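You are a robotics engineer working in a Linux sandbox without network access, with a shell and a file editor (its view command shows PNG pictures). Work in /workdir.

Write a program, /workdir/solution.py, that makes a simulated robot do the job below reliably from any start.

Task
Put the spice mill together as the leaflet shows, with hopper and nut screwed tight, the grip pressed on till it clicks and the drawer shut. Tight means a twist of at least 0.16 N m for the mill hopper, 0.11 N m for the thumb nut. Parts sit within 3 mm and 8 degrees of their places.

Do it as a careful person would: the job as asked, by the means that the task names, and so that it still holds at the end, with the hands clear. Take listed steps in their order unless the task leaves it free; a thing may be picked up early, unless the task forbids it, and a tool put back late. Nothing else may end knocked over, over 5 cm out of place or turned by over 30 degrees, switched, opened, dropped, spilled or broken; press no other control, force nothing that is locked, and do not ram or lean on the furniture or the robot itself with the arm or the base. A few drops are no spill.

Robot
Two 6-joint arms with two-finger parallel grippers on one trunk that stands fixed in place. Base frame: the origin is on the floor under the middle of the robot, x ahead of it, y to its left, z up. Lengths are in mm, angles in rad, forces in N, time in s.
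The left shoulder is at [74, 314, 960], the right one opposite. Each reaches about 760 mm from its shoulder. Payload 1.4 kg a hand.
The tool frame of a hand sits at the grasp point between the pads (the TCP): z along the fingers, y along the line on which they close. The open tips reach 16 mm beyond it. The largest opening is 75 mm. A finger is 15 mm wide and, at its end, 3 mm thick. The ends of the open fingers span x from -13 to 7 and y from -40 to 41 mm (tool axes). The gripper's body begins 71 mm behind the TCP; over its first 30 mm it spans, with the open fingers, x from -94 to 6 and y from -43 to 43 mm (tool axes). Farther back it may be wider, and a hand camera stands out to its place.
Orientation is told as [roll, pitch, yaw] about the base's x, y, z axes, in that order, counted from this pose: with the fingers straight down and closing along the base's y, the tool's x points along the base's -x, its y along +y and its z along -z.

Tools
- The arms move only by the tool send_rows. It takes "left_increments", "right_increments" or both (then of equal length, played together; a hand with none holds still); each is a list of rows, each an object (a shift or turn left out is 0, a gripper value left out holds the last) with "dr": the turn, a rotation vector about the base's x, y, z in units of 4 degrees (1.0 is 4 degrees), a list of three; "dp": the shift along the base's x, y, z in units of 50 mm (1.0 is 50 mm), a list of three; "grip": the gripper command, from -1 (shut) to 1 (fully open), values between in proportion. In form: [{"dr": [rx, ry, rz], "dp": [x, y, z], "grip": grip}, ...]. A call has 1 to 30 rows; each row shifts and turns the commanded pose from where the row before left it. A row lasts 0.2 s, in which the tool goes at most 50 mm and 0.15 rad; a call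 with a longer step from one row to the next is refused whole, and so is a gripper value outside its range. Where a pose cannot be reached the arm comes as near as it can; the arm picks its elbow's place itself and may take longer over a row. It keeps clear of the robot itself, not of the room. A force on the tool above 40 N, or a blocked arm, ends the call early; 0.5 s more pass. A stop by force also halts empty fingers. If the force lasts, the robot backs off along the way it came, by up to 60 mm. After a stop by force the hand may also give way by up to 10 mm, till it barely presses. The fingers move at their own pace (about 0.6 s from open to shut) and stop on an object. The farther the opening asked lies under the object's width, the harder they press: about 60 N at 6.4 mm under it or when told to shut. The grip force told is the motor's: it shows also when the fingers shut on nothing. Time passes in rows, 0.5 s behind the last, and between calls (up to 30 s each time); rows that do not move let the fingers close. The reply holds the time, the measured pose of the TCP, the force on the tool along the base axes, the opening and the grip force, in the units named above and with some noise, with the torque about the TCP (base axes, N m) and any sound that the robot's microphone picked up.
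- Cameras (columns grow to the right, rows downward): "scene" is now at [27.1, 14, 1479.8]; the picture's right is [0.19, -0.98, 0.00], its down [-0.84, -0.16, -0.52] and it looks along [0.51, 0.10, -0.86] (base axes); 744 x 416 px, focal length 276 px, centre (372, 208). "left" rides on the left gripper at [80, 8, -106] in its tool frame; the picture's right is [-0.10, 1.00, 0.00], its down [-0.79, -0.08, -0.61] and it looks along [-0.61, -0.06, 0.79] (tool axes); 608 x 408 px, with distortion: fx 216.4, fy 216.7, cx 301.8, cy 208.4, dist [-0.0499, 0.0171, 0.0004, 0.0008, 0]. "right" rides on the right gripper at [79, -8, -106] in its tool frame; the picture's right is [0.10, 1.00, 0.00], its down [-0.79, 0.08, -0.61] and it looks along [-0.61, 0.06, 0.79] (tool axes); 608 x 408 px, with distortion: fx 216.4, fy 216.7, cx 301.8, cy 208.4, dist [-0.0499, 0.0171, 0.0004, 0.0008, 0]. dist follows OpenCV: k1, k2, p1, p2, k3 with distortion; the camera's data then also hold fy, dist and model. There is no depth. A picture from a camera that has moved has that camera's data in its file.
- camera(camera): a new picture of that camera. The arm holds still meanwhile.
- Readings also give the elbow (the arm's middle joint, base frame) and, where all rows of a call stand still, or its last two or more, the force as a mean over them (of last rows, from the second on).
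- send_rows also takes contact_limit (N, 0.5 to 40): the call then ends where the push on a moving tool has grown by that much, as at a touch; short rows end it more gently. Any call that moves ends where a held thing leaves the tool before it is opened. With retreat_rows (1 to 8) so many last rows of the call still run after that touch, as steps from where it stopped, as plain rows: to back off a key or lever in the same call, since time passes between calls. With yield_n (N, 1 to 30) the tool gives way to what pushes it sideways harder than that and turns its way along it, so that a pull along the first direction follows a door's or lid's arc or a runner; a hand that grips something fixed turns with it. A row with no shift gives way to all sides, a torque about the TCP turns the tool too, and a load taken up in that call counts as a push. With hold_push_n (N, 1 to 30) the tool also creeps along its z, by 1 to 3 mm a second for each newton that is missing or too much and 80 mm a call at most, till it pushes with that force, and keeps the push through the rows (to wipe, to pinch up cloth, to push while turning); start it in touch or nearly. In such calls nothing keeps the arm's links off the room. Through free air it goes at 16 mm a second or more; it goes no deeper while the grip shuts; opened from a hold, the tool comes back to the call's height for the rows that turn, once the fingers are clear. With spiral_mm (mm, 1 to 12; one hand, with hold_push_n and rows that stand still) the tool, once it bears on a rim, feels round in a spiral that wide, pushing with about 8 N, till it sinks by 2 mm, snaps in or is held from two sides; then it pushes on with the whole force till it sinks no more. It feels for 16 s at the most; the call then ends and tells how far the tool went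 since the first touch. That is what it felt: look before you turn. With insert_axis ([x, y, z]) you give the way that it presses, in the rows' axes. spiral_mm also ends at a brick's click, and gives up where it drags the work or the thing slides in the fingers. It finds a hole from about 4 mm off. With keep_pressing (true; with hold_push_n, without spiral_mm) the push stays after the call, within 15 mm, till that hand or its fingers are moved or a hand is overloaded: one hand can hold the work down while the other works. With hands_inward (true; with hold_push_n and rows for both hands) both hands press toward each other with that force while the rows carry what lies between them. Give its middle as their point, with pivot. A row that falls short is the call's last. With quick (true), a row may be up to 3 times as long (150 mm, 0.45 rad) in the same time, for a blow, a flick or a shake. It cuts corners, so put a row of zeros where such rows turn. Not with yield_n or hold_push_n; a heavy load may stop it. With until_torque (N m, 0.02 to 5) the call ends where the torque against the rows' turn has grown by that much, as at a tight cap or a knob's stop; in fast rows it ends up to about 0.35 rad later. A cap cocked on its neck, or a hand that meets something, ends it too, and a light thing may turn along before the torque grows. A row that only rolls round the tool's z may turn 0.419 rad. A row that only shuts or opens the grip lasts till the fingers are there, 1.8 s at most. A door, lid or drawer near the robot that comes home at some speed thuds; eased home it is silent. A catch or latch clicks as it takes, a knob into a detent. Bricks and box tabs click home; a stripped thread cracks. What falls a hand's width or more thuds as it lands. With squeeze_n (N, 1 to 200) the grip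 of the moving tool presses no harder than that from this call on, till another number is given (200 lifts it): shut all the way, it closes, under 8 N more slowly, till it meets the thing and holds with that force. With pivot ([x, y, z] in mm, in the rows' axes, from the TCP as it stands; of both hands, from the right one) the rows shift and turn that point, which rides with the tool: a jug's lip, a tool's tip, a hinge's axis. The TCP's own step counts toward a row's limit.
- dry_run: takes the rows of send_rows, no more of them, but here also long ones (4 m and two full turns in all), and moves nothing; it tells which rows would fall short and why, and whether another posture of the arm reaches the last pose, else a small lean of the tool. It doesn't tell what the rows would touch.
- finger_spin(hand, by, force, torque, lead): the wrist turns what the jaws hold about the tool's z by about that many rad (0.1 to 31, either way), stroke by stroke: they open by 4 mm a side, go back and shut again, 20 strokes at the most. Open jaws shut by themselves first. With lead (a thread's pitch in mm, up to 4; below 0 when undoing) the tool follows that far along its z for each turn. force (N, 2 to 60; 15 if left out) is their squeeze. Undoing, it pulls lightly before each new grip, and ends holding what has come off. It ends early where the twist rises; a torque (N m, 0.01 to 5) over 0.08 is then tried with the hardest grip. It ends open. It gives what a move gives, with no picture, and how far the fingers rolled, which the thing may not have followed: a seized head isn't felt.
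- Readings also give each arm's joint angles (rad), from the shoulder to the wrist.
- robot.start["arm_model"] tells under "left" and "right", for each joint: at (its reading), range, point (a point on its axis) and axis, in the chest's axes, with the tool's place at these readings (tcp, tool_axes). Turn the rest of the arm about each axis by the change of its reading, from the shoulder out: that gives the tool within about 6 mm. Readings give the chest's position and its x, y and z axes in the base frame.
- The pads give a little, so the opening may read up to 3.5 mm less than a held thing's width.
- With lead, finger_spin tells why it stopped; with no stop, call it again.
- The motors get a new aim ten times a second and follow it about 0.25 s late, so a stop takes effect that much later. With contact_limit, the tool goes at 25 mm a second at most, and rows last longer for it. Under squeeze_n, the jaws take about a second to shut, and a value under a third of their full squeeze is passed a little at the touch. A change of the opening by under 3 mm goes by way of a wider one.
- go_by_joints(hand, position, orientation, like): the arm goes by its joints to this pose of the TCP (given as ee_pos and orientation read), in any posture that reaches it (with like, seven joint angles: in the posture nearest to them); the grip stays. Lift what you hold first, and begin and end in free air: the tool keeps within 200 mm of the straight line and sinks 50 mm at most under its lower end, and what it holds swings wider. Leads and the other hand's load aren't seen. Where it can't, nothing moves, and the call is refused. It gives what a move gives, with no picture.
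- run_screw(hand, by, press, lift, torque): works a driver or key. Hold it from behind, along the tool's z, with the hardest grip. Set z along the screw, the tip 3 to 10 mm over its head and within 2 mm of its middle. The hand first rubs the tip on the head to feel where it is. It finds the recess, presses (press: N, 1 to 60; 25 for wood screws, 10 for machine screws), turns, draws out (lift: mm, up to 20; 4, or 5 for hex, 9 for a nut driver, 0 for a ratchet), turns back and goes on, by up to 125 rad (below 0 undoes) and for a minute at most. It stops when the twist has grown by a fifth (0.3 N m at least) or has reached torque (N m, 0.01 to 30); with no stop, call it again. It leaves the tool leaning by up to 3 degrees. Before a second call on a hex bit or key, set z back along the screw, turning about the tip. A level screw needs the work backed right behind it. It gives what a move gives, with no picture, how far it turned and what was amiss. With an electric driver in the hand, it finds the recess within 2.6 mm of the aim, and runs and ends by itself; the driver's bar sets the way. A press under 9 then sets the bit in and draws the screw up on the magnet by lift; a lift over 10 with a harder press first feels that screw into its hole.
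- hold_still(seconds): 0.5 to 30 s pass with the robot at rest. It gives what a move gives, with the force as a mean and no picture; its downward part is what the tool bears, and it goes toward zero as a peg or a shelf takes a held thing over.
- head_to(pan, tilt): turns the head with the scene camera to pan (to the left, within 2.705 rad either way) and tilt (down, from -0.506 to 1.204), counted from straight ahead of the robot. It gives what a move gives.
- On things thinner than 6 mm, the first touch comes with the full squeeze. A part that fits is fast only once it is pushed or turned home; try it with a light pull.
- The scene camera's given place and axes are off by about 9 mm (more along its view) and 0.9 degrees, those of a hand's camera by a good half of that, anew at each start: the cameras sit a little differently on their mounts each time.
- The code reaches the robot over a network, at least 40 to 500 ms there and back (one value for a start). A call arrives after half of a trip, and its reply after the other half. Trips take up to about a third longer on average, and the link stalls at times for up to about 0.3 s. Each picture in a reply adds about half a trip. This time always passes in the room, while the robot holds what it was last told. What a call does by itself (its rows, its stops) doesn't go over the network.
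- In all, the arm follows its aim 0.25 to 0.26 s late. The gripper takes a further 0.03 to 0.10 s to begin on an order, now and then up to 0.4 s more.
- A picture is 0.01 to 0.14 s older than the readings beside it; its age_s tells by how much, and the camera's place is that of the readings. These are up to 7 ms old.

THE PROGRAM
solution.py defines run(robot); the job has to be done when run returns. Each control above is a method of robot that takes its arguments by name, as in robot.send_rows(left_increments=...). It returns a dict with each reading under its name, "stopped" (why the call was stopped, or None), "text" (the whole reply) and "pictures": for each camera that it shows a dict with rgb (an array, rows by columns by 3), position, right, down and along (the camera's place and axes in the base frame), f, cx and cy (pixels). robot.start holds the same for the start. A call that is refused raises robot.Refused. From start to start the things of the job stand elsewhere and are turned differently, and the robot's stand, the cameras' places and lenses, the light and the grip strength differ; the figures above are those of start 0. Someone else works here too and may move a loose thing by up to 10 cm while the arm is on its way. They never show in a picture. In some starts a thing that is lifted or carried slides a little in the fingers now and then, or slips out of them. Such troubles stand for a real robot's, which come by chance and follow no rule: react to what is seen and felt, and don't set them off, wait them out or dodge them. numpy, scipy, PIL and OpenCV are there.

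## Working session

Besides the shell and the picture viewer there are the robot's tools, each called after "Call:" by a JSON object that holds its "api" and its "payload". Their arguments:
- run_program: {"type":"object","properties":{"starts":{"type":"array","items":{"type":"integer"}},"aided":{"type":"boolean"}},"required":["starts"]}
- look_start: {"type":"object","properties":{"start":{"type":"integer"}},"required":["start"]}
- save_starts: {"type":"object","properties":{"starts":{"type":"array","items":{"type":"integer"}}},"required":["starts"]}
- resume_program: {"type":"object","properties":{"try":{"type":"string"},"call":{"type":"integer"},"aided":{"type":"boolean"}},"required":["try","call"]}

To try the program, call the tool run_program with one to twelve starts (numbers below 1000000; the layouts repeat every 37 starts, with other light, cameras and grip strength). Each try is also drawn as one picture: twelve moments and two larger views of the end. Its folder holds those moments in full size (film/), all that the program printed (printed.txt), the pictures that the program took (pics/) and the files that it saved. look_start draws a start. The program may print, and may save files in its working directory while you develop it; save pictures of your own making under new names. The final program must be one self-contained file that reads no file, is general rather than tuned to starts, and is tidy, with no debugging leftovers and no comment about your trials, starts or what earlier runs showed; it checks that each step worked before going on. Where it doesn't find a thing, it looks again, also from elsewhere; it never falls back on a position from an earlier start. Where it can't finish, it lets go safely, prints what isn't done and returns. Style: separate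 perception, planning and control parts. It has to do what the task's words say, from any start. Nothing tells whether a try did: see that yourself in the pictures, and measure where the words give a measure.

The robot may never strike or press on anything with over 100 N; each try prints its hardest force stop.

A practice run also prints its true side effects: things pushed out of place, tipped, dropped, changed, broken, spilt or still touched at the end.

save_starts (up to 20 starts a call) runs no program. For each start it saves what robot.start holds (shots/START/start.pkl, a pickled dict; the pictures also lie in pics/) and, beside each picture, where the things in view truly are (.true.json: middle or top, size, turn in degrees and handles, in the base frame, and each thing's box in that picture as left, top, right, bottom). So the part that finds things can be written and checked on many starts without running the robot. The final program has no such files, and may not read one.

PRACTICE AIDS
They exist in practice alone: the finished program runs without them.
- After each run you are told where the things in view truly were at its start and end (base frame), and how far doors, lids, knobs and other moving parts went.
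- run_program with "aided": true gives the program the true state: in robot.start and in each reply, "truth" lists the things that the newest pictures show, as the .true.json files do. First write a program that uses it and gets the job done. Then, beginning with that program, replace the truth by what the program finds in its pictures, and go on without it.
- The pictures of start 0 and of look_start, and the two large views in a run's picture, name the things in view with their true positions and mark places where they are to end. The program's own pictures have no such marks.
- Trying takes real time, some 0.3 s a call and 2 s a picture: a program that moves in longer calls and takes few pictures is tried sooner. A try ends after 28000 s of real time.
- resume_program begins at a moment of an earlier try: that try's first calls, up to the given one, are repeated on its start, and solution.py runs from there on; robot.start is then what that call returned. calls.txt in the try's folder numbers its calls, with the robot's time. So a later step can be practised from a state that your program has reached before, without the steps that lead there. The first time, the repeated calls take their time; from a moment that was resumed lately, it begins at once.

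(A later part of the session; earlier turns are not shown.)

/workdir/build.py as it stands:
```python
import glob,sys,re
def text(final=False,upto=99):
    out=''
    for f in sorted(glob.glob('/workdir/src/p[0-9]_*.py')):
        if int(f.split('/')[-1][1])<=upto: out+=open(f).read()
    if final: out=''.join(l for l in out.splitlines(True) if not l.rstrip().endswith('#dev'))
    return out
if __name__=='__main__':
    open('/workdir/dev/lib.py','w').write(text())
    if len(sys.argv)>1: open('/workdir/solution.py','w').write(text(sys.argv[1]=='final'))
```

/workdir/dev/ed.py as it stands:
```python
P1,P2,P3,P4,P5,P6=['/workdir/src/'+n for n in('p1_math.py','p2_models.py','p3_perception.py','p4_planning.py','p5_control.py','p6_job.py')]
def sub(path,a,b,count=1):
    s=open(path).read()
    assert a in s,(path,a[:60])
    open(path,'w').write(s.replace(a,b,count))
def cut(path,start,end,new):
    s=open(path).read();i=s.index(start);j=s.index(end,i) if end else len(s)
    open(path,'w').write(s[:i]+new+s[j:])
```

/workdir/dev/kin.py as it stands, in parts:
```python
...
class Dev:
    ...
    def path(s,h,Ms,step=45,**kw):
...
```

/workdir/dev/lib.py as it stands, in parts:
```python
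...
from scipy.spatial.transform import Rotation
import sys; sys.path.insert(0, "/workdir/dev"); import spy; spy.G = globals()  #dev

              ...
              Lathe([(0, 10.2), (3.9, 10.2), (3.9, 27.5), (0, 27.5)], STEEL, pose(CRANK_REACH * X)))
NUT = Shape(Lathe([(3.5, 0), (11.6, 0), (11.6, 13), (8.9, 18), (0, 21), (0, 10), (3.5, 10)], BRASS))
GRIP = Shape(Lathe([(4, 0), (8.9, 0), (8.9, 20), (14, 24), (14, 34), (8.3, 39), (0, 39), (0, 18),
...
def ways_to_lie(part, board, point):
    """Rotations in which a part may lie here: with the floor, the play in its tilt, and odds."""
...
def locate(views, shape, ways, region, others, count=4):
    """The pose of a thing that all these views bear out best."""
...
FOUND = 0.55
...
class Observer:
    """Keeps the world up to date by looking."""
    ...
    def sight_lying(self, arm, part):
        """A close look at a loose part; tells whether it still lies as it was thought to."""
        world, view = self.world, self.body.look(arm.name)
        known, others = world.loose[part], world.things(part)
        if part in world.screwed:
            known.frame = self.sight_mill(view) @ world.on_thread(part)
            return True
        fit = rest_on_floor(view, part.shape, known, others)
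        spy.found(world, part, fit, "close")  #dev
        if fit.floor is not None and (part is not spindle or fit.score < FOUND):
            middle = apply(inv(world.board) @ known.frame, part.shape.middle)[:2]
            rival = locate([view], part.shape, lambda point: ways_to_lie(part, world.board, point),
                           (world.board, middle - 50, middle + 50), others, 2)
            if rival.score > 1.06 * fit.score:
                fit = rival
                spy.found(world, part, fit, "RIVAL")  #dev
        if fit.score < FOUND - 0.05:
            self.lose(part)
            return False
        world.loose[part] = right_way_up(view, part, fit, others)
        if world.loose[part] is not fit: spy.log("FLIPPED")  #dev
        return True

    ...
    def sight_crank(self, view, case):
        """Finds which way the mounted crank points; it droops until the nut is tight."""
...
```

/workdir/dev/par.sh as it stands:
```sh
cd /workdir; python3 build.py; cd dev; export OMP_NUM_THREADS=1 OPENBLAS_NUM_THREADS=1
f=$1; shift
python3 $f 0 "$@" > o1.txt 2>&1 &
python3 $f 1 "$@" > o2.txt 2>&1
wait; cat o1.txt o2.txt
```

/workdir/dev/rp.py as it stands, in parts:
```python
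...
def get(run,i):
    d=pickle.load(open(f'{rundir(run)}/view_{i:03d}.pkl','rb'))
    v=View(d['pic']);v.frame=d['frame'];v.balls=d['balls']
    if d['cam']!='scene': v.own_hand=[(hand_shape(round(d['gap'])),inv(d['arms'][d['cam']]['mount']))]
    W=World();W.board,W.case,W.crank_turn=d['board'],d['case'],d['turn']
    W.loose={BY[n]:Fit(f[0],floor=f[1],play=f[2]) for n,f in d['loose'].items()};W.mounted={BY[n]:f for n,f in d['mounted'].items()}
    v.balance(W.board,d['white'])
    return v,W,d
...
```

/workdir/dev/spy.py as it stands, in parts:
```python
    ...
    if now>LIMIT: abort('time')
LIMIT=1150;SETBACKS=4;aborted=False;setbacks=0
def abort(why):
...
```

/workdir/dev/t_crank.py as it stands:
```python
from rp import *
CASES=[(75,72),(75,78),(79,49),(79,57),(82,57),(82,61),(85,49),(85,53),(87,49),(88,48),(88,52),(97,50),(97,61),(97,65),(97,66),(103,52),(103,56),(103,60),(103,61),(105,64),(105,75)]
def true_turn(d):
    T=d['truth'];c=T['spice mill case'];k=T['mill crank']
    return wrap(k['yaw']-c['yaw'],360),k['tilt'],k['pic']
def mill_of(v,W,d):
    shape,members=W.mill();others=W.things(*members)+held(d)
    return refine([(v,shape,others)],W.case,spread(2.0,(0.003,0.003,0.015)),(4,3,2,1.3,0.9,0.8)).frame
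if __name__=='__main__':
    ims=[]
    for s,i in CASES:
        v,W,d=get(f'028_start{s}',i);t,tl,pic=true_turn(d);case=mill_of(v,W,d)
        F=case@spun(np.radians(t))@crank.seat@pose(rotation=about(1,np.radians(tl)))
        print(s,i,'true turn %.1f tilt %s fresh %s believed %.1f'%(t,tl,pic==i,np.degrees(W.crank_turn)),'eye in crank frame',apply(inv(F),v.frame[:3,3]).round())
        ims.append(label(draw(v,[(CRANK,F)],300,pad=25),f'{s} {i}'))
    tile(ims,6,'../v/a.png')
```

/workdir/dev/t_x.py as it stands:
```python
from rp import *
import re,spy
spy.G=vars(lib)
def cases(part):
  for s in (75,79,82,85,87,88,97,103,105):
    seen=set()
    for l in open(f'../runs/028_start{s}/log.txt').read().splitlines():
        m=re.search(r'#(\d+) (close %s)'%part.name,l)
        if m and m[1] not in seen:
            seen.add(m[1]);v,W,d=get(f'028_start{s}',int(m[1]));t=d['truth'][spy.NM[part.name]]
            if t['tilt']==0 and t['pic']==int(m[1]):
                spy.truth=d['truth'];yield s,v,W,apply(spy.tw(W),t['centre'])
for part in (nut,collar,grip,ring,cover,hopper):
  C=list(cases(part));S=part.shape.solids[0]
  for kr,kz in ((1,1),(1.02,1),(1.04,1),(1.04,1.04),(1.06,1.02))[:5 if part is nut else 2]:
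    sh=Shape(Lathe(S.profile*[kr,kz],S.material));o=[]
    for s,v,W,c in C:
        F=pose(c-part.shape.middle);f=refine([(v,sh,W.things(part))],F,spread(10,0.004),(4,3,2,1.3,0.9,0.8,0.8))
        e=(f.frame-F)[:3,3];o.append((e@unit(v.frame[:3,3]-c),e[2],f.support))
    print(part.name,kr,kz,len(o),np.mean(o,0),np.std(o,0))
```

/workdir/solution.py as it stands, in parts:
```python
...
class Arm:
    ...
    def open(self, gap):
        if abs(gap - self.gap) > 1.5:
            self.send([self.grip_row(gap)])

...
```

View /workdir/v/a.png

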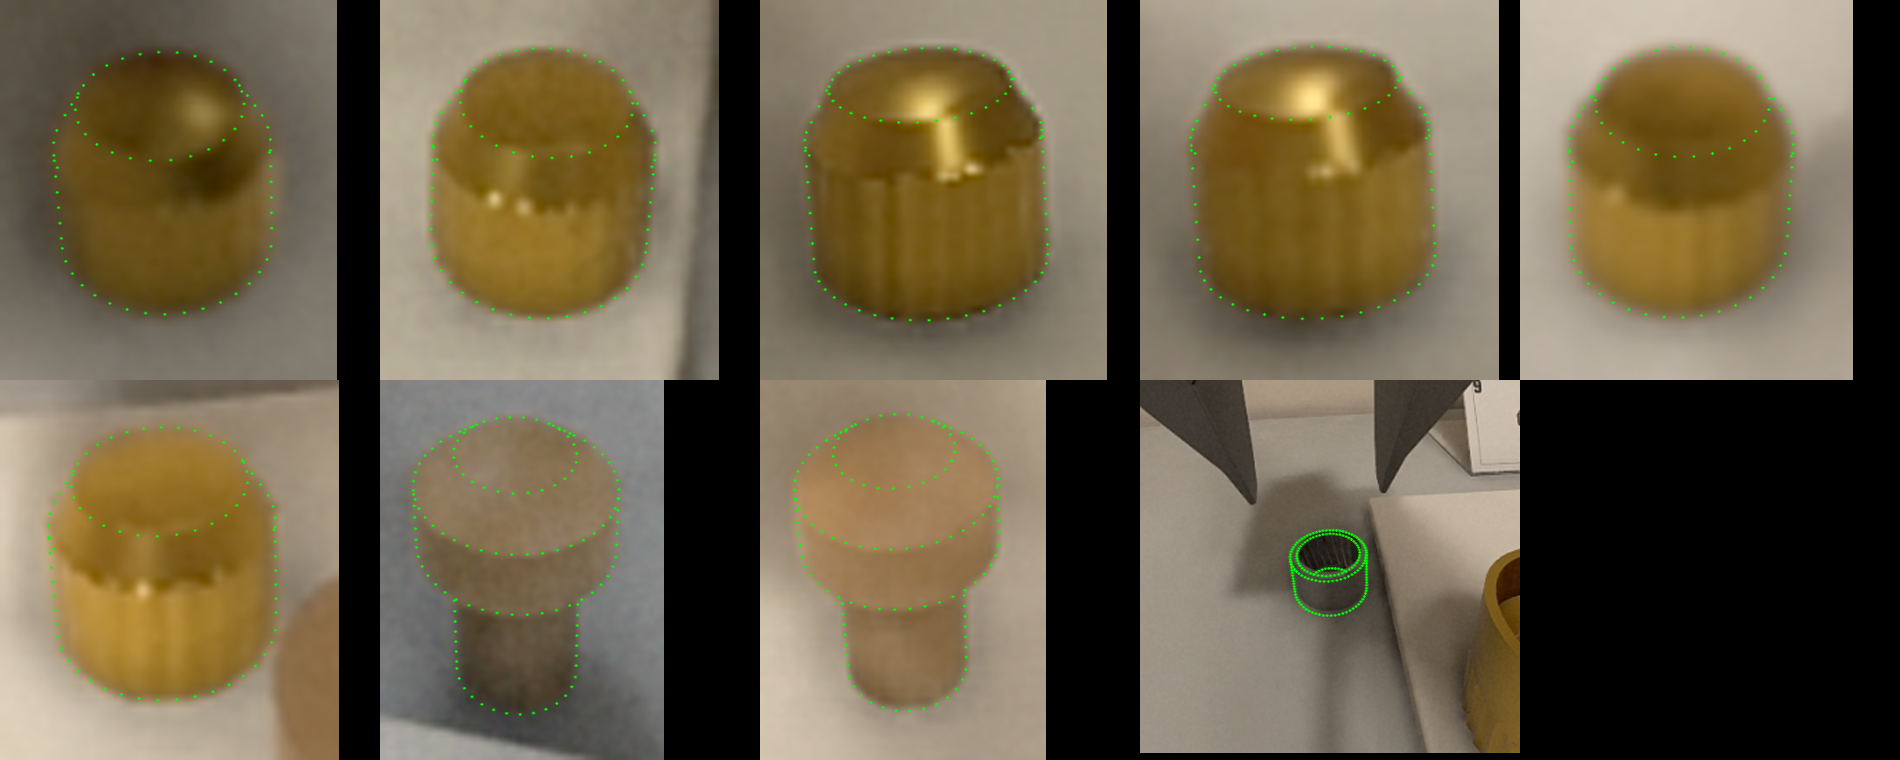

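```bash
cd /workdir && cat > /tmp/e3.py <<'EOF'
import sys; sys.path.insert(0,'/workdir/dev')
from ed import *
sub(P2,"(3.5, 0), (11.6, 0), (11.6, 13), (8.9, 18), (0, 21), (0, 10), (3.5, 10)","(3.5, 0), (12, 0), (12, 13.3), (9.2, 18.5), (0, 21.3), (0, 10), (3.5, 10)")
sub(P6,'''            rival = locate([view], part.shape, lambda point: ways_to_lie(part, world.board, point),
                           (world.board, middle - 50, middle + 50), others, 2)
''','''            reach = 12 if fit.score > FOUND else 50
            rival = locate([view], part.shape, lambda point: ways_to_lie(part, world.board, point),
                           (world.board, middle - reach, middle + reach), others, 2)
''')
EOF
python3 /tmp/e3.py && python3 build.py && cd dev && sed -i 's/for part in (nut,collar,grip,ring,cover,hopper)/for part in (nut,)/; s/\[:5 if part is nut else 2\]/[:1]/' t_x.py && python3 t_x.py && cat > t_crank3.py <<'EOF'
from t_crank import *
class B: arms={}
for s,i in CASES:
    v,W,d=get(f'028_start{s}',i);t,tl,pic=true_turn(d);case=mill_of(v,W,d);t0=time.process_time()
    import spy;spy.log=lambda *a:print(s,i,a[0],end=' ');spy.truth=d['truth']
    Observer(B,W,None).sight_crank(v,case);print('%.1fs'%(time.process_time()-t0))
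EOF
python3 t_crank3.py; sed -n 1,25p /workdir/dev/lib.py | grep -n spy; bash par.sh t_plan.py
```

```text
thumb nut 1 1 19 [-0.56  2.05  0.82] [2.12 1.91 0.03]
75 72 crank seen 0.56 (0.65) turn -6.8 pin [ 70.   -8.2 149.7] |true -7 1.5s
75 78 crank seen 0.38 (0.69) turn -6.3 pin [ 69.3  -7.2 150.8] |true -7 1.2s
79 49 crank seen 0.48 (0.74) turn 15.7 pin [ 67.2  18.7 149.4] |true 15 1.3s
79 57 crank seen 0.42 (0.69) turn 15.7 pin [ 67.   19.3 149.9] |true 15 1.3s
82 57 crank seen 0.54 (0.75) turn -6.6 pin [ 69.3  -7.7 150.3] |true -7 1.5s
82 61 crank seen 0.40 (0.69) turn -5.4 pin [ 69.4  -5.8 150.2] |true -6 0.7s
85 49 crank seen 0.56 (0.69) turn 13.9 pin [ 68.   17.  149.9] |true 12 0.8s
85 53 crank seen 0.41 (0.69) turn 13.4 pin [ 67.9  16.4 150.7] |true 13 0.7s
87 49 crank seen 0.53 (0.75) turn -8.2 pin [ 69.5  -9.  149.8] |true -8 0.9s
88 48 crank seen 0.45 (0.76) turn -0.6 pin [ 69.9  -0.1 149.8] |true -1 0.9s
88 52 crank seen 0.38 (0.77) turn 0.1 pin [ 69.8   0.4 150.6] |true -1 0.8s
97 50 crank seen 0.60 (0.72) turn -6.7 pin [ 69.4  -7.8 150.7] |true -6 0.9s
97 61 crank seen 0.42 (0.68) turn -7.0 pin [ 69.3  -8.3 149.8] |true -6 0.7s
97 65 crank seen 0.64 (0.79) turn -23.2 pin [ 65.6 -28.2 155.2] |true -22 0.8s
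97 66 crank seen 0.65 (0.82) turn -23.3 pin [ 65.5 -28.2 155.5] |true -22 0.8s
103 52 crank seen 0.51 (0.73) turn -4.1 pin [ 69.6  -4.  150.8] |true -4 0.9s
103 56 crank seen 0.43 (0.72) turn -3.7 pin [ 69.6  -4.4 150.9] |true -4 0.7s
103 60 crank seen 0.56 (0.81) turn -20.8 pin [ 65.9 -25.1 155.2] |true -21 0.8s
103 61 crank seen 0.56 (0.80) turn -20.7 pin [ 66.1 -25.1 155.6] |true -21 0.8s
105 64 crank seen 0.57 (0.74) turn -8.0 pin [ 69.1  -9.4 150.7] |true -9 0.8s
105 75 crank seen 0.35 (0.67) turn -8.0 pin [ 69.1  -9.8 150.9] |true -9 0.7s
17:import sys; sys.path.insert(0, "/workdir/dev"); import spy; spy.G = globals()  #dev
 0 dra:R*(p30>30 c4.7)11L(p15>15 c1.5)12 out52 l(g34 s90 p30)>0  7s
 2 aside:covR*(p30>30 c3.2) aside:thuL*(p30>30 c3.1) dra:R(p40>30 c0.6)12 out38 r(g34 s90 p45)>0  10s
 4 dra:L*(p30>30 c4.8)21R(p15>15 c1.7)12 out52 l(g34 s90 p30)>0  9s
 6 dra:R(p30>30 c0.2)12 out38 l(g34 s90 p45)>0  9s
 8 aside:rinR*(p30>30 c3.2) dra:R(p30>30 c4.0)13 out64 r(g34 s90 p45)>0  12s
10 dra:R(p15>15 c1.5)12 out52 r(g34 s90 p30)>0  8s
12 dra:L*(p30>30 c4.7)21R(p15>15 c1.6)12 out52 l(g34 s90 p30)>0  12s
14 dra:L(p15>15 c1.6)22 out52 r(g34 s90 p45)>0  6s
16 aside:craR*(p30>30 c3.1) dra:L(p15>15 c1.6)12 out52 l(g34 s90 p45)>0  8s
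18 dra:R(p15>15 c1.5)12 out52 l(g34 s90 p30)>0  9s
20 aside:griL*(p30>30 c3.1) dra:R(p8>15 c3.4)12 out52 r(g34 s90 p45)>0  9s
22 dra:L(p15>15 c1.6)22 out52 r(g34 s-107 p-15)>0  10s
24 aside:thuR*(p30>30 c3.1) dra:L(p15>15 c1.6)22 out52 l(g34 s90 p45)>0  8s
26 aside:griR*(p30>30 c3.1) dra:L(p15>15 c3.0)22 out52 r(g34 s-107 p-15)>0  6s
28 dra:R(p45>45 c2.5)12 out52 l(g34 s90 p30)>0  6s
30 aside:covR*(p30>30 c3.5) dra:R(p30>30 c0.2)12 out38 l(g34 s90 p45)>0  9s
32 aside:colL*(p30>30 c3.2) aside:thuL*(p30>30 c3.1) dra:R(p30>30 c1.3)12 out38 l(g34 s90 p45)>0  10s
34 aside:covR*(p30>30 c3.6) dra:L(p15>15 c1.5)22 out52 r(g34 s-107 p-15)>0  8s
36 aside:covR*(p30>30 c3.1) dra:L(p30>30 c0.1)22 out38 r(g34 s90 p45)>0  10s
 1 aside:thuL*(p30>30 c3.2) dra:L(p15>15 c1.8)12 out52 l(g34 s90 p30)>0  8s
 3 dra:L(p15>15 c3.0)22 out52 r(g0 s-150 p0)>0  8s
 5 dra:R(p30>30 c1.6)12 out38 l(g34 s90 p45)>0  8s
 7 aside:craR*(p30>30 c3.1) dra:R*(p36>30 c5.4)12L(p15>15 c1.5)22 out52 l(g34 s90 p30)>0  15s
 9 aside:griR*(p30>30 c3.1) dra:R(p15>15 c0.7)11 out38 r(g34 s-90 p0)>0  5s
11 dra:nR*(p24>15 c13.0)11nR(p30>30 c8.2)11 out52 r(g0 s30 p30)>0  13s
13 dra:R(p15>15 c3.0)12 out52 l(g34 s90 p30)>0  6s
15 dra:R(p30>30 c1.6)12 out38 l(g34 s90 p45)>0  9s
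17 aside:colL*(p30>30 c3.5) aside:griL*(p30>30 c3.4) dra:L(p15>15 c1.5)22 out52 r(g0 s150 p30)>0  11s
19 aside:griR*(p45>45 c4.2) dra:R(p15>15 c3.2)12 out64 r(g34 s-90 p0)>0  6s
21 aside:thuR*(p30>30 c3.1) dra:R(p30>30 c1.7)12 out38 l(g34 s90 p45)>0  6s
23 dra:R(p45>45 c2.4)12 out52 l(g34 s90 p30)>0  9s
25 aside:colL*(p30>30 c3.1) dra:R*(p45>45 c5.7)12L(p30>30 c0.2)12 out38 r(g34 s90 p45)>0 push rin:L(p45>45 c0.9)12 spi:L(p45>45 c0.5)22 hop:L(p39>60 c3.3)12 cov:R(p45>45 c0.7)22 col:L(p45>45 c0.5)12 cra:<-150>R*(p23>-15 c11.8)12L(p45>45 c3.8)22 thu:[right 6]R(p45>45 c4.0)12 gri:R(p45>45 c0.7)12 14s
27 aside:griR*(p30>30 c3.2) dra:R(p6>15 c3.2)12 out52 l(g34 s90 p30)>0  9s
29 dra:L(p15>15 c3.0)12 out52 r(g34 s-107 p-15)>0  6s
31 dra:R*(p30>30 c8.2)11L(p30>30 c0.1)22 out38 l(g34 s90 p45)>0  9s
33 aside:colL*(p30>30 c3.1) aside:griL*(p30>30 c3.1) dra:R(p8>0 c5.1)12 out64 l(g34 s-73 p-15)>0  14s
35 aside:covR*(p30>30 c3.1) dra:L(p15>15 c1.5)22 out52 r(g34 s-107 p-15)>0  10s
```

```bash
cd /workdir && sed -i 's/LIMIT=1150;SETBACKS=4/LIMIT=1400;SETBACKS=5/' dev/spy.py && python3 build.py dev && python3 -c "import ast;ast.parse(open('solution.py').read())" && python3 dev/names.py | grep -v "unused local"
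```

```text
stored, never read set()
unknown attribute sum 787
lines 2548 longest 117
```

Call:
{"api": "run_program", "payload": {"starts": [114,122,128,136,120,121,130,143,144,119,125,133], "aided": true}}

```text
start 114: the program ran to its end; ended at 804 s after 385 calls; force stops 0; side effects: none; picture: runs/029_start114/film.png
truly, at the start (base frame, mm): spice mill case middle [399.0, 102.0, 796.0], turned -90.0 degrees; spice drawer middle [300.0, -2.0, 774.0], turned -133.0 degrees; ring burr middle [249.0, 407.0, 764.0], turned 163.0 degrees; burr spindle middle [444.0, 262.0, 814.0], turned -90.0 degrees; hopper cover middle [421.0, 350.0, 762.0], turned 121.0 degrees; thrust collar middle [245.0, 223.0, 757.0], turned 159.0 degrees; mill crank middle [429.0, -68.0, 766.0], turned 27.0 degrees; mill hopper middle [294.0, 352.0, 777.0], turned 48.0 degrees; thumb nut middle [390.0, -218.0, 762.0], turned -57.0 degrees; crank grip middle [243.0, -30.0, 771.0], turned 26.0 degrees; pastry board middle [354.0, 102.0, 753.0], turned -90.0 degrees; mill leaflet middle [658.0, 102.0, 873.0], turned -90.0 degrees
truly, at the end (base frame, mm): spice mill case middle [402.0, 103.0, 796.0], turned -92.0 degrees; spice drawer middle [384.0, 105.0, 786.0], turned -92.0 degrees; hopper cover middle [406.0, 103.0, 885.0], turned 83.0 degrees; thrust collar middle [406.0, 103.0, 901.0], turned 119.0 degrees; mill crank middle [405.0, 67.0, 921.0], turned -92.0 degrees; mill hopper middle [407.0, 103.0, 854.0], turned -44.0 degrees; thumb nut middle [406.0, 101.0, 933.0], turned -155.0 degrees; crank grip middle [404.0, 31.0, 937.0], turned 78.0 degrees
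The spice mill is put together.

start 122: the program ran to its end; ended at 904 s after 487 calls; force stops 0; side effects: none; picture: runs/029_start122/film.png
truly, at the start (base frame, mm): spice mill case middle [417.0, 16.0, 796.0], turned 61.0 degrees; spice drawer middle [540.0, -194.0, 773.0], turned 148.0 degrees; ring burr middle [530.0, 363.0, 764.0], turned -113.0 degrees; burr spindle middle [548.0, 294.0, 814.0], turned -90.0 degrees; hopper cover middle [428.0, 240.0, 762.0], turned 163.0 degrees; thrust collar middle [360.0, 127.0, 757.0], turned 149.0 degrees; mill crank middle [625.0, -98.0, 766.0], turned -67.0 degrees; mill hopper middle [403.0, 449.0, 777.0], turned 138.0 degrees; thumb nut middle [401.0, -149.0, 762.0], turned 22.0 degrees; crank grip middle [318.0, -120.0, 771.0], turned 150.0 degrees; pastry board middle [458.0, 134.0, 753.0], turned -90.0 degrees
truly, at the end (base frame, mm): spice mill case middle [417.0, 16.0, 796.0], turned 61.0 degrees; spice drawer middle [432.0, 7.0, 786.0], turned 61.0 degrees; hopper cover middle [413.0, 19.0, 885.0], turned 135.0 degrees; thrust collar middle [413.0, 20.0, 901.0], turned 151.0 degrees; mill crank middle [430.0, 51.0, 921.0], turned 62.0 degrees; mill hopper middle [413.0, 19.0, 854.0], turned 58.0 degrees; thumb nut middle [414.0, 20.0, 933.0], turned -38.0 degrees; crank grip middle [447.0, 82.0, 937.0], turned -172.0 degrees
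Trying again: the ring burr slipped out of the fingers.
Trying again: the cover slipped out of the fingers.
The spice mill is put together.

start 128: the program ran to its end; ended at 1059 s after 577 calls; force stops 0; side effects: none; picture: runs/029_start128/film.png
truly, at the start (base frame, mm): spice mill case middle [438.0, 207.0, 796.0], turned -90.0 degrees; spice drawer middle [316.0, 59.0, 774.0], turned -173.0 degrees; ring burr middle [522.0, 475.0, 764.0], turned 151.0 degrees; burr spindle middle [483.0, 367.0, 814.0], turned -90.0 degrees; hopper cover middle [276.0, 446.0, 762.0], turned -92.0 degrees; thrust collar middle [261.0, 139.0, 757.0], turned 38.0 degrees; mill crank middle [527.0, 26.0, 766.0], turned 125.0 degrees; mill hopper middle [390.0, 520.0, 777.0], turned -135.0 degrees; thumb nut middle [458.0, -149.0, 750.0], turned 5.0 degrees; crank grip middle [292.0, 256.0, 771.0], turned -63.0 degrees; pastry board middle [393.0, 207.0, 753.0], turned -90.0 degrees; mill leaflet middle [703.0, 227.0, 873.0], turned -89.0 degrees
truly, at the end (base frame, mm): spice mill case middle [439.0, 207.0, 796.0], turned -90.0 degrees; spice drawer middle [421.0, 208.0, 786.0], turned -90.0 degrees; hopper cover middle [444.0, 207.0, 885.0], turned 171.0 degrees; thrust collar middle [444.0, 207.0, 901.0], turned 113.0 degrees; mill crank middle [444.0, 171.0, 922.0], turned -90.0 degrees; mill hopper middle [444.0, 207.0, 854.0], turned 171.0 degrees; thumb nut middle [444.0, 206.0, 933.0], turned -154.0 degrees; crank grip middle [444.0, 135.0, 937.0], turned 26.0 degrees; pastry board middle [393.0, 207.0, 753.0], turned -90.0 degrees
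Trying again: the ring burr doesn't go down to its seat.
Trying again: the crank slipped out of the fingers.
The spice mill is put together.

start 136: the program ran to its end; ended at 943 s after 518 calls; force stops 0; side effects: none; picture: runs/029_start136/film.png
truly, at the start (base frame, mm): spice mill case middle [575.0, -4.0, 796.0], turned -90.0 degrees; spice drawer middle [694.0, -252.0, 774.0], turned 52.0 degrees; ring burr middle [535.0, 247.0, 764.0], turned 78.0 degrees; burr spindle middle [620.0, 156.0, 814.0], turned -90.0 degrees; hopper cover middle [425.0, 175.0, 762.0], turned -72.0 degrees; thrust collar middle [379.0, -25.0, 757.0], turned 63.0 degrees; mill crank middle [433.0, -340.0, 757.0], turned 180.0 degrees; mill hopper middle [576.0, 328.0, 774.0], turned -139.0 degrees; thumb nut middle [385.0, -234.0, 762.0], turned 65.0 degrees; crank grip middle [530.0, -303.0, 771.0], turned -170.0 degrees; pastry board middle [530.0, -4.0, 753.0], turned -90.0 degrees
truly, at the end (base frame, mm): spice mill case middle [575.0, -4.0, 796.0], turned -91.0 degrees; spice drawer middle [557.0, -4.0, 786.0], turned -90.0 degrees; burr spindle middle [580.0, -3.0, 877.0], turned -136.0 degrees; hopper cover middle [580.0, -3.0, 885.0], turned -99.0 degrees; thrust collar middle [580.0, -3.0, 901.0], turned 53.0 degrees; mill crank middle [606.0, 22.0, 919.0], turned 44.0 degrees; mill hopper middle [580.0, -4.0, 854.0], turned 118.0 degrees; thumb nut middle [581.0, -2.0, 935.0], turned 151.0 degrees; crank grip middle [633.0, 48.0, 932.0], turned -151.0 degrees
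Trying again: the drawer slipped out of the fingers.
The spice mill is put together.

start 120: the program ran to its end; ended at 1023 s after 433 calls; force stops 0; side effects: none; picture: runs/029_start120/film.png
truly, at the start (base frame, mm): spice mill case middle [365.0, -126.0, 796.0], turned 42.0 degrees; spice drawer middle [474.0, -322.0, 774.0], turned 61.0 degrees; ring burr middle [423.0, 328.0, 760.0], turned 81.0 degrees; burr spindle middle [479.0, 156.0, 814.0], turned -90.0 degrees; hopper cover middle [501.0, 235.0, 762.0], turned 54.0 degrees; thrust collar middle [359.0, 177.0, 757.0], turned -147.0 degrees; mill crank middle [339.0, -362.0, 761.0], turned 92.0 degrees; mill hopper middle [299.0, 50.0, 777.0], turned -77.0 degrees; thumb nut middle [261.0, -214.0, 762.0], turned -96.0 degrees; crank grip middle [497.0, -185.0, 771.0], turned -121.0 degrees; pastry board middle [389.0, -4.0, 753.0], turned -90.0 degrees
truly, at the end (base frame, mm): spice mill case middle [365.0, -126.0, 796.0], turned 42.0 degrees; spice drawer middle [377.0, -140.0, 786.0], turned 41.0 degrees; burr spindle middle [362.0, -121.0, 877.0], turned -145.0 degrees; hopper cover middle [362.0, -121.0, 885.0], turned 15.0 degrees; thrust collar middle [362.0, -121.0, 901.0], turned 179.0 degrees; mill crank middle [387.0, -97.0, 921.0], turned 43.0 degrees; mill hopper middle [361.0, -122.0, 854.0], turned -120.0 degrees; thumb nut middle [363.0, -120.0, 933.0], turned 106.0 degrees; crank grip middle [413.0, -72.0, 936.0], turned -147.0 degrees
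The spice mill is put together.

start 121: the program ran to its end; ended at 986 s after 495 calls; force stops 0; side effects: none; picture: runs/029_start121/film.png
truly, at the start (base frame, mm): spice mill case middle [469.0, -40.0, 796.0], turned -90.0 degrees; spice drawer middle [426.0, -224.0, 774.0], turned -113.0 degrees; ring burr middle [465.0, 217.0, 764.0], turned 14.0 degrees; burr spindle middle [514.0, 120.0, 814.0], turned -90.0 degrees; hopper cover middle [340.0, 78.0, 762.0], turned 177.0 degrees; thrust collar middle [399.0, 330.0, 746.0], turned -91.0 degrees; mill crank middle [538.0, -302.0, 766.0], turned 153.0 degrees; mill hopper middle [342.0, 248.0, 777.0], turned -132.0 degrees; thumb nut middle [403.0, -310.0, 762.0], turned 29.0 degrees; crank grip middle [396.0, -392.0, 752.0], turned -146.0 degrees; pastry board middle [424.0, -40.0, 753.0], turned -90.0 degrees
truly, at the end (base frame, mm): spice mill case middle [477.0, -34.0, 796.0], turned -89.0 degrees; spice drawer middle [460.0, -35.0, 786.0], turned -88.0 degrees; hopper cover middle [483.0, -35.0, 885.0], turned 158.0 degrees; thrust collar middle [483.0, -36.0, 901.0], turned -140.0 degrees; mill crank middle [498.0, -68.0, 921.0], turned -66.0 degrees; mill hopper middle [482.0, -34.0, 854.0], turned 113.0 degrees; thumb nut middle [484.0, -37.0, 933.0], turned -21.0 degrees; crank grip middle [484.0, -195.0, 765.0], turned 3.0 degrees
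The spice mill is put together.

start 130: the program ran to its end; ended at 253 s after 124 calls; force stops 0; side effects: none; picture: runs/029_start130/film.png
truly, at the start (base frame, mm): spice mill case middle [399.0, 173.0, 796.0], turned -90.0 degrees; spice drawer middle [248.0, 32.0, 774.0], turned 48.0 degrees; ring burr middle [275.0, 486.0, 764.0], turned 117.0 degrees; burr spindle middle [444.0, 333.0, 814.0], turned -90.0 degrees; hopper cover middle [375.0, 513.0, 757.0], turned -63.0 degrees; thrust collar middle [238.0, 258.0, 757.0], turned -122.0 degrees; mill crank middle [396.0, -17.0, 766.0], turned 123.0 degrees; mill hopper middle [278.0, 319.0, 777.0], turned 77.0 degrees; thumb nut middle [298.0, -103.0, 762.0], turned 31.0 degrees; crank grip middle [221.0, 193.0, 771.0], turned 54.0 degrees; pastry board middle [354.0, 173.0, 753.0], turned -90.0 degrees
truly, at the end (base frame, mm): spice mill case middle [399.0, 173.0, 796.0], turned -90.0 degrees; spice drawer middle [310.0, 170.0, 785.0], turned -87.0 degrees; ring burr middle [275.0, 486.0, 764.0], turned 117.0 degrees; burr spindle middle [444.0, 333.0, 814.0], turned -90.0 degrees; hopper cover middle [375.0, 513.0, 757.0], turned -63.0 degrees; thrust collar middle [238.0, 258.0, 757.0], turned -122.0 degrees; mill crank middle [396.0, -17.0, 766.0], turned 123.0 degrees; mill hopper middle [278.0, 319.0, 777.0], turned 77.0 degrees; thumb nut middle [298.0, -103.0, 762.0], turned 31.0 degrees; crank grip middle [448.0, 55.0, 771.0], turned -27.0 degrees; pastry board middle [354.0, 173.0, 753.0], turned -90.0 degrees
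Trying again: the right arm stopped: stopped in row 5 (right hand): the held thing left the tool; the commanded pose is now the measured one.
Trying again: the fingers met something on their way down.
Trying again: the fingers met something on their way down.
Trying again: the fingers met something on their way down.
Trying again: the fingers met something on their way down.
Not finished: development limit: setbacks. Not done: drawer, ring burr, spindle, hopper, cover, collar, crank, thumb nut, grip.

start 143: the program ran to its end; ended at 1101 s after 547 calls; force stops 0; side effects: none; picture: runs/029_start143/film.png
truly, at the start (base frame, mm): spice mill case middle [540.0, 31.0, 796.0], turned -90.0 degrees; spice drawer middle [396.0, -145.0, 774.0], turned 35.0 degrees; ring burr middle [628.0, 335.0, 764.0], turned 79.0 degrees; burr spindle middle [585.0, 191.0, 814.0], turned -90.0 degrees; hopper cover middle [517.0, 227.0, 762.0], turned -96.0 degrees; thrust collar middle [354.0, 40.0, 757.0], turned -137.0 degrees; mill crank middle [471.0, -224.0, 766.0], turned 61.0 degrees; mill hopper middle [411.0, 342.0, 777.0], turned -12.0 degrees; thumb nut middle [407.0, 102.0, 762.0], turned -50.0 degrees; crank grip middle [564.0, -272.0, 771.0], turned -119.0 degrees; pastry board middle [495.0, 31.0, 753.0], turned -90.0 degrees
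truly, at the end (base frame, mm): spice mill case middle [540.0, 31.0, 796.0], turned -90.0 degrees; spice drawer middle [522.0, 31.0, 786.0], turned -90.0 degrees; burr spindle middle [545.0, 31.0, 877.0], turned -113.0 degrees; hopper cover middle [544.0, 31.0, 885.0], turned -106.0 degrees; thrust collar middle [544.0, 30.0, 901.0], turned -147.0 degrees; mill crank middle [572.0, -64.0, 762.0], turned 175.0 degrees; mill hopper middle [545.0, 31.0, 854.0], turned -16.0 degrees; thumb nut middle [403.0, 112.0, 762.0], turned -46.0 degrees; crank grip middle [563.0, -272.0, 771.0], turned -119.0 degrees
Trying again: the crank slipped out of the fingers.
Trying again: the crank is not to be found.
Trying again: the crank is not to be found.
Trying again: the crank is not to be found.
Trying again: the crank is not to be found.
Not finished: development limit: setbacks. Not done: crank, thumb nut, grip.

start 144: the program ran to its end; ended at 990 s after 506 calls; force stops 1, the hardest at 40 N; side effects: none; picture: runs/029_start144/film.png
truly, at the start (base frame, mm): spice mill case middle [434.0, -75.0, 796.0], turned -90.0 degrees; spice drawer middle [299.0, -404.0, 772.0], turned -58.0 degrees; ring burr middle [537.0, 228.0, 764.0], turned -179.0 degrees; burr spindle middle [479.0, 85.0, 814.0], turned -90.0 degrees; hopper cover middle [301.0, 231.0, 762.0], turned 132.0 degrees; thrust collar middle [289.0, -29.0, 757.0], turned 156.0 degrees; mill crank middle [462.0, -410.0, 757.0], turned -180.0 degrees; mill hopper middle [398.0, 145.0, 777.0], turned -91.0 degrees; thumb nut middle [474.0, -225.0, 762.0], turned -103.0 degrees; crank grip middle [269.0, -120.0, 771.0], turned -159.0 degrees; pastry board middle [389.0, -75.0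, 753.0], turned -90.0 degrees; mill leaflet middle [698.0, -75.0, 873.0], turned -87.0 degrees
truly, at the end (base frame, mm): spice mill case middle [434.0, -75.0, 796.0], turned -90.0 degrees; spice drawer middle [416.0, -76.0, 786.0], turned -90.0 degrees; hopper cover middle [440.0, -75.0, 885.0], turned 154.0 degrees; thrust collar middle [440.0, -75.0, 901.0], turned -169.0 degrees; mill crank middle [440.0, -110.0, 922.0], turned -90.0 degrees; mill hopper middle [439.0, -75.0, 854.0], turned -116.0 degrees; thumb nut middle [440.0, -76.0, 932.0], turned 170.0 degrees; crank grip middle [440.0, -146.0, 938.0], turned 135.0 degrees
Trying again: the fingers met something on their way down.
Trying again: the right arm stopped: stopped in row 2 (right hand): the force on the tool passed its limit at 40 N (the readings are from after the stop); the commanded pose is now the measured one.
The spice mill is put together.

start 119: the program ran to its end; ended at 1085 s after 499 calls; force stops 0; side effects: none; picture: runs/029_start119/film.png
truly, at the start (base frame, mm): spice mill case middle [505.0, -4.0, 796.0], turned -90.0 degrees; spice drawer middle [576.0, -238.0, 774.0], turned 2.0 degrees; ring burr middle [337.0, 34.0, 764.0], turned 152.0 degrees; burr spindle middle [550.0, 156.0, 814.0], turned -90.0 degrees; hopper cover middle [534.0, 252.0, 762.0], turned 145.0 degrees; thrust collar middle [452.0, 135.0, 757.0], turned 90.0 degrees; mill crank middle [455.0, -361.0, 754.0], turned 44.0 degrees; mill hopper middle [451.0, 296.0, 777.0], turned -70.0 degrees; thumb nut middle [406.0, -109.0, 762.0], turned 122.0 degrees; crank grip middle [363.0, -136.0, 771.0], turned -124.0 degrees; pastry board middle [460.0, -4.0, 753.0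], turned -90.0 degrees
truly, at the end (base frame, mm): spice mill case middle [505.0, -4.0, 796.0], turned -90.0 degrees; spice drawer middle [487.0, -4.0, 786.0], turned -90.0 degrees; hopper cover middle [509.0, -4.0, 885.0], turned 129.0 degrees; thrust collar middle [509.0, -5.0, 901.0], turned 93.0 degrees; mill crank middle [511.0, -40.0, 922.0], turned -88.0 degrees; mill hopper middle [510.0, -4.0, 854.0], turned -96.0 degrees; thumb nut middle [509.0, -6.0, 933.0], turned 29.0 degrees; crank grip middle [512.0, -76.0, 937.0], turned -114.0 degrees
The spice mill is put together.

start 125: the program ran to its end; ended at 988 s after 489 calls; force stops 0; side effects: none; picture: runs/029_start125/film.png
truly, at the start (base frame, mm): spice mill case middle [505.0, -4.0, 796.0], turned -90.0 degrees; spice drawer middle [357.0, -110.0, 774.0], turned 150.0 degrees; ring burr middle [329.0, 282.0, 764.0], turned 43.0 degrees; burr spindle middle [550.0, 156.0, 814.0], turned -90.0 degrees; hopper cover middle [476.0, 192.0, 762.0], turned -30.0 degrees; thrust collar middle [396.0, 330.0, 754.0], turned 179.0 degrees; mill crank middle [598.0, -264.0, 766.0], turned -116.0 degrees; mill hopper middle [530.0, 284.0, 777.0], turned -58.0 degrees; thumb nut middle [444.0, -223.0, 762.0], turned -49.0 degrees; crank grip middle [372.0, -413.0, 753.0], turned -154.0 degrees; pastry board middle [460.0, -4.0, 753.0], turned -90.0 degrees
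truly, at the end (base frame, mm): spice mill case middle [505.0, -4.0, 796.0], turned -90.0 degrees; spice drawer middle [487.0, -4.0, 786.0], turned -90.0 degrees; hopper cover middle [510.0, -5.0, 885.0], turned -24.0 degrees; thrust collar middle [510.0, -6.0, 901.0], turned 37.0 degrees; mill crank middle [524.0, -38.0, 921.0], turned -68.0 degrees; mill hopper middle [510.0, -4.0, 854.0], turned -95.0 degrees; thumb nut middle [511.0, -7.0, 933.0], turned -132.0 degrees; crank grip middle [507.0, -137.0, 771.0], turned -170.0 degrees
The spice mill is put together.

start 133: the program ran to its end; ended at 927 s after 488 calls; force stops 0; side effects: none; picture: runs/029_start133/film.png
truly, at the start (base frame, mm): spice mill case middle [434.0, 66.0, 796.0], turned -90.0 degrees; spice drawer middle [327.0, -43.0, 774.0], turned -124.0 degrees; ring burr middle [506.0, 384.0, 764.0], turned -38.0 degrees; burr spindle middle [479.0, 226.0, 814.0], turned -90.0 degrees; hopper cover middle [369.0, 216.0, 762.0], turned -90.0 degrees; thrust collar middle [272.0, 206.0, 757.0], turned -46.0 degrees; mill crank middle [504.0, -148.0, 766.0], turned 71.0 degrees; mill hopper middle [385.0, 398.0, 774.0], turned -24.0 degrees; thumb nut middle [397.0, -240.0, 762.0], turned -72.0 degrees; crank grip middle [412.0, -143.0, 771.0], turned 115.0 degrees; pastry board middle [389.0, 66.0, 753.0], turned -90.0 degrees
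truly, at the end (base frame, mm): spice mill case middle [435.0, 66.0, 796.0], turned -90.0 degrees; spice drawer middle [417.0, 67.0, 786.0], turned -90.0 degrees; hopper cover middle [439.0, 66.0, 885.0], turned -100.0 degrees; thrust collar middle [439.0, 66.0, 901.0], turned -64.0 degrees; mill crank middle [439.0, 30.0, 921.0], turned -90.0 degrees; mill hopper middle [440.0, 66.0, 854.0], turned -144.0 degrees; thumb nut middle [439.0, 65.0, 933.0], turned -172.0 degrees; crank grip middle [439.0, -5.0, 937.0], turned 130.0 degrees
The spice mill is put together.
```

```bash
cd /workdir; for s in 121 125; do echo "=== $s"; grep -v '^[23]' runs/029_start$s/log.txt | cut -c3-190 | awk '/TIGHT/{n++} n>=2' | head -60; done
```

```text
=== 121
 897s c440 #59 TIGHT 6.43 turns [0.14, 0.22, 0.2, 0.16, 0.19, 0.14, 0.17, 0.24, 0.3]
 903s c446 #60 mill 0.69 [2.5 2.9 3.9] [ 0.29  0.15 -0.06]
 903s c446 #60 VERIFY thumb nut 0.78 off [ 1.2  0.3 -0. ] tilt 1.2 |true foot 170.0 (seat 170.0) tilt 1
 913s c450 #61 MOVE grip right mount hold (0, 0, 29) pitch -33>45 gap 46 cost 1.2 to [ 473. -102.  916.]
 920s c453 #62 close grip 0.80 (0.78) at [ 387. -391.  753.] tilt 78 |true err [-8.5  0.   0.9] tilt 78
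 925s c457 #62 picked gap 26.4 miss [ 0.1 -0.8 -0. ]
 934s c462 #63 held 0.74 [-0.7 -0.1 -0.1] [-0.2  0.5  0. ]; wide 0.74 [-1.6 -0.1  0.1] [-0.4  0.4  0. ] |true err [2.6 2.4 1.8] tilt 0 own tilt 0.4
 934s c462 #63 mill 0.65 [1.6 0.4 1.7] [-0.1   0.3  -0.08]
 934s c462 #63 crank seen 0.57 (0.79) turn -21.9 pin [ 65.7 -26.  154.8] |true -22
 936s c464 #64 held 0.74 [ 0.1 -0.1  1.1] [-0.1  0.1  0. ]; wide 0.75 [ 0.1 -0.1  1.1] [-0.1  0.2 -2.2] |true err [2.2 1.4 2.3] tilt 0 own tilt 0.7
 936s c464 #64 mill 0.70 [1.4 0.4 2.5] [-0.1   0.13  0.48]
 936s c464 #64 crank seen 0.58 (0.76) turn -22.5 pin [ 65.4 -26.5 154.6] |true -22
 941s c467 #64   lower 0.0 0.0: 17.4 F [-0.9, -3.2, 4.4]
 941s c468 #65 held 0.74 [ 0.  -0.1 -0.1] [0.  0.1 0. ]; wide 0.74 [ 0.6 -0.  -0.2] [0.  0.2 0.1] |true err [0.7 2.5 0.7] tilt 5 own tilt 3.9
 941s c468 #65 mill 0.67 [-0.6  1.5  0.3] [-0.02  0.42  0.16]
 941s c468 #65 crank seen 0.50 (0.68) turn -11.1 pin [ 69.4 -12.2 155.3] |true -11
 941s c468 #65   seen at [ 2.2  1.8 18.9]
 947s c472 #65   lower 0.0 0.0: 18.9 F [0.0, -0.4, 5.0]
 947s c473 #66 held 0.75 [-0.1  0.2 -0.2] [-0.  0. -0.]; wide 0.75 [ 0.4  0.3 -0.3] [-0.1  0.1 -0. ] |true err [1.3 1.9 0.5] tilt 5 own tilt 4.4
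 947s c473 #66 mill 0.66 [-0.   0.4  0.2] [0.01 0.41 0.3 ]
 947s c473 #66 crank seen 0.55 (0.72) turn 2.7 pin [ 71.5   4.  153.6] |true 3
 947s c473 #66   seen at [-1.2  6.6 20.7]
 952s c476 #66   lower 2.2 0.0: 20.0 F [0.6, -0.8, 5.8]
 958s c481 #66   lower -2.2 0.0: -6.5 F [-1.0, -1.0, 0.6]
 959s c482 #66   press 12: -12.8 None
 960s c483 #66   press 20: -17.2 None
 962s c484 #66   press 30: -19.6 None
 963s c485 #66 swung to 0.4
 964s c486 #66 STOP None heard thud
 966s c488 #67 mill 0.65 [0.1 0.4 1.6] [ 0.11  0.22 -0.08]
 966s c488 #67 VERIFY grip 0.23 off [ 0.8 -0.4 -0.4] tilt 1.2 |true foot -8.0 (seat 164.0) tilt 78
 978s c493 #68 mill 0.76 [1.3 1.  3.2] [ 0.11  0.06 -0.25]
 978s c493 #68 INSPECT drawer 0.58 out 2.1
 986s c495 #68 END cpu 111 rss 414
=== 125
 899s c431 #65 TIGHT 6.41 turns [0.13, 0.22, 0.18, 0.19, 0.15, 0.14, 0.15, 0.13, 0.24, 0.32]
 905s c437 #66 mill 0.67 [0.7 0.3 2.2] [0.24 0.17 0.02]
 905s c437 #66 VERIFY thumb nut 0.76 off [1.5 0.1 0.7] tilt 0.1 |true foot 170.0 (seat 170.0) tilt 1
 915s c441 #67 MOVE grip right mount hold (0, 0, 29) pitch -33>45 gap 46 cost 1.4 to [500. -71. 916.]
 921s c444 #68 close grip 0.74 (0.73) at [ 367. -412.  754.] tilt 79 |true err [-2.7 -1.9  0.8] tilt 78
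 929s c451 #68 picked gap 26.4 miss [-2.1 -0.4  1.4]
 935s c455 #69 held 0.73 [-0.5 -0.7 -1.8] [-0.3  1.1 -0. ]; wide 0.74 [-0.8 -0.7 -1.8] [-0.5  1.4 -2.3] |true err [1.7 1.1 3.3] tilt 0 own tilt 0.9
 935s c455 #69 mill 0.59 [-0.5 -0.5  2.4] [-0.05  0.3   0.01]
 935s c455 #69 crank seen 0.56 (0.73) turn -22.5 pin [ 65.4 -26.7 154.5] |true -23
 938s c457 #70 held 0.73 [-0.   0.5  0.7] [-0.   0.3  0. ]; wide 0.73 [-0.1  0.5  0.7] [-0.1  0.4 -2.1] |true err [0.9 1.2 4.3] tilt 1 own tilt 0.9
 938s c457 #70 mill 0.63 [-0.5 -0.2  4. ] [-0.17  0.05  0.8 ]
 938s c457 #70 crank seen 0.56 (0.73) turn -23.0 pin [ 65.  -27.4 153.8] |true -23
 943s c461 #70   lower 0.0 0.0: 18.3 F [-1.1, -2.6, 4.7]
 943s c462 #71 held 0.72 [ 0.3 -0.1  0. ] [-0.1 -0.1 -0. ]; wide 0.73 [ 0.6 -0.1  0. ] [-0.2 -0.1 -0. ] |true err [1.3 2.7 2.5] tilt 6 own tilt 4.4
 943s c462 #71 mill 0.62 [-1.8  1.6  1.5] [0.03 0.43 0.36]
 943s c462 #71 crank seen 0.53 (0.67) turn -10.3 pin [ 69.5 -11.6 155. ] |true -11
 943s c462 #71   seen at [ 1.4  1.1 19.8]
 950s c466 #71   lower 0.0 0.0: 20.2 F [-0.4, -1.9, 3.0]
 950s c467 #72 held 0.69 [-0.1  0.5 -0.1] [-0.  -0.2  0. ]; wide 0.70 [-0.1  0.4 -0.1] [ 0.5 -0.2  0. ] |true err [1.5 1.1 1.8] tilt 6 own tilt 4.6
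 950s c467 #72 mill 0.64 [-1.   0.4  1.8] [-0.03  0.19  0.22]
 950s c467 #72 crank seen 0.56 (0.72) turn 2.8 pin [ 71.3   4.1 153.1] |true 2
 950s c467 #72   seen at [ 0.3  7.  21.8]
 955s c470 #72   lower 2.2 0.0: 21.6 F [0.3, 0.2, 4.5]
 960s c475 #72   lower -2.2 0.0: -4.6 F [0.1, 0.3, 0.9]
 962s c476 #72   press 12: -10.1 None
 963s c477 #72   press 20: -16.9 None
 964s c478 #72   press 30: -18.7 None
 965s c479 #72 swung to -0.0
 968s c482 #73 mill 0.63 [-0.4 -0.9  3.2] [ 0.15  0.24 -0.08]
 968s c482 #73 VERIFY grip 0.22 off [ 0.5 -0.6 -1. ] tilt 0.3 |true foot 0.0 (seat 164.0) tilt 179
 980s c487 #74 mill 0.70 [-1.   0.4  1.4] [-0.    0.06 -0.23]
 980s c487 #74 INSPECT drawer 0.57 out 2.1
 988s c489 #74 END cpu 114 rss 277
```

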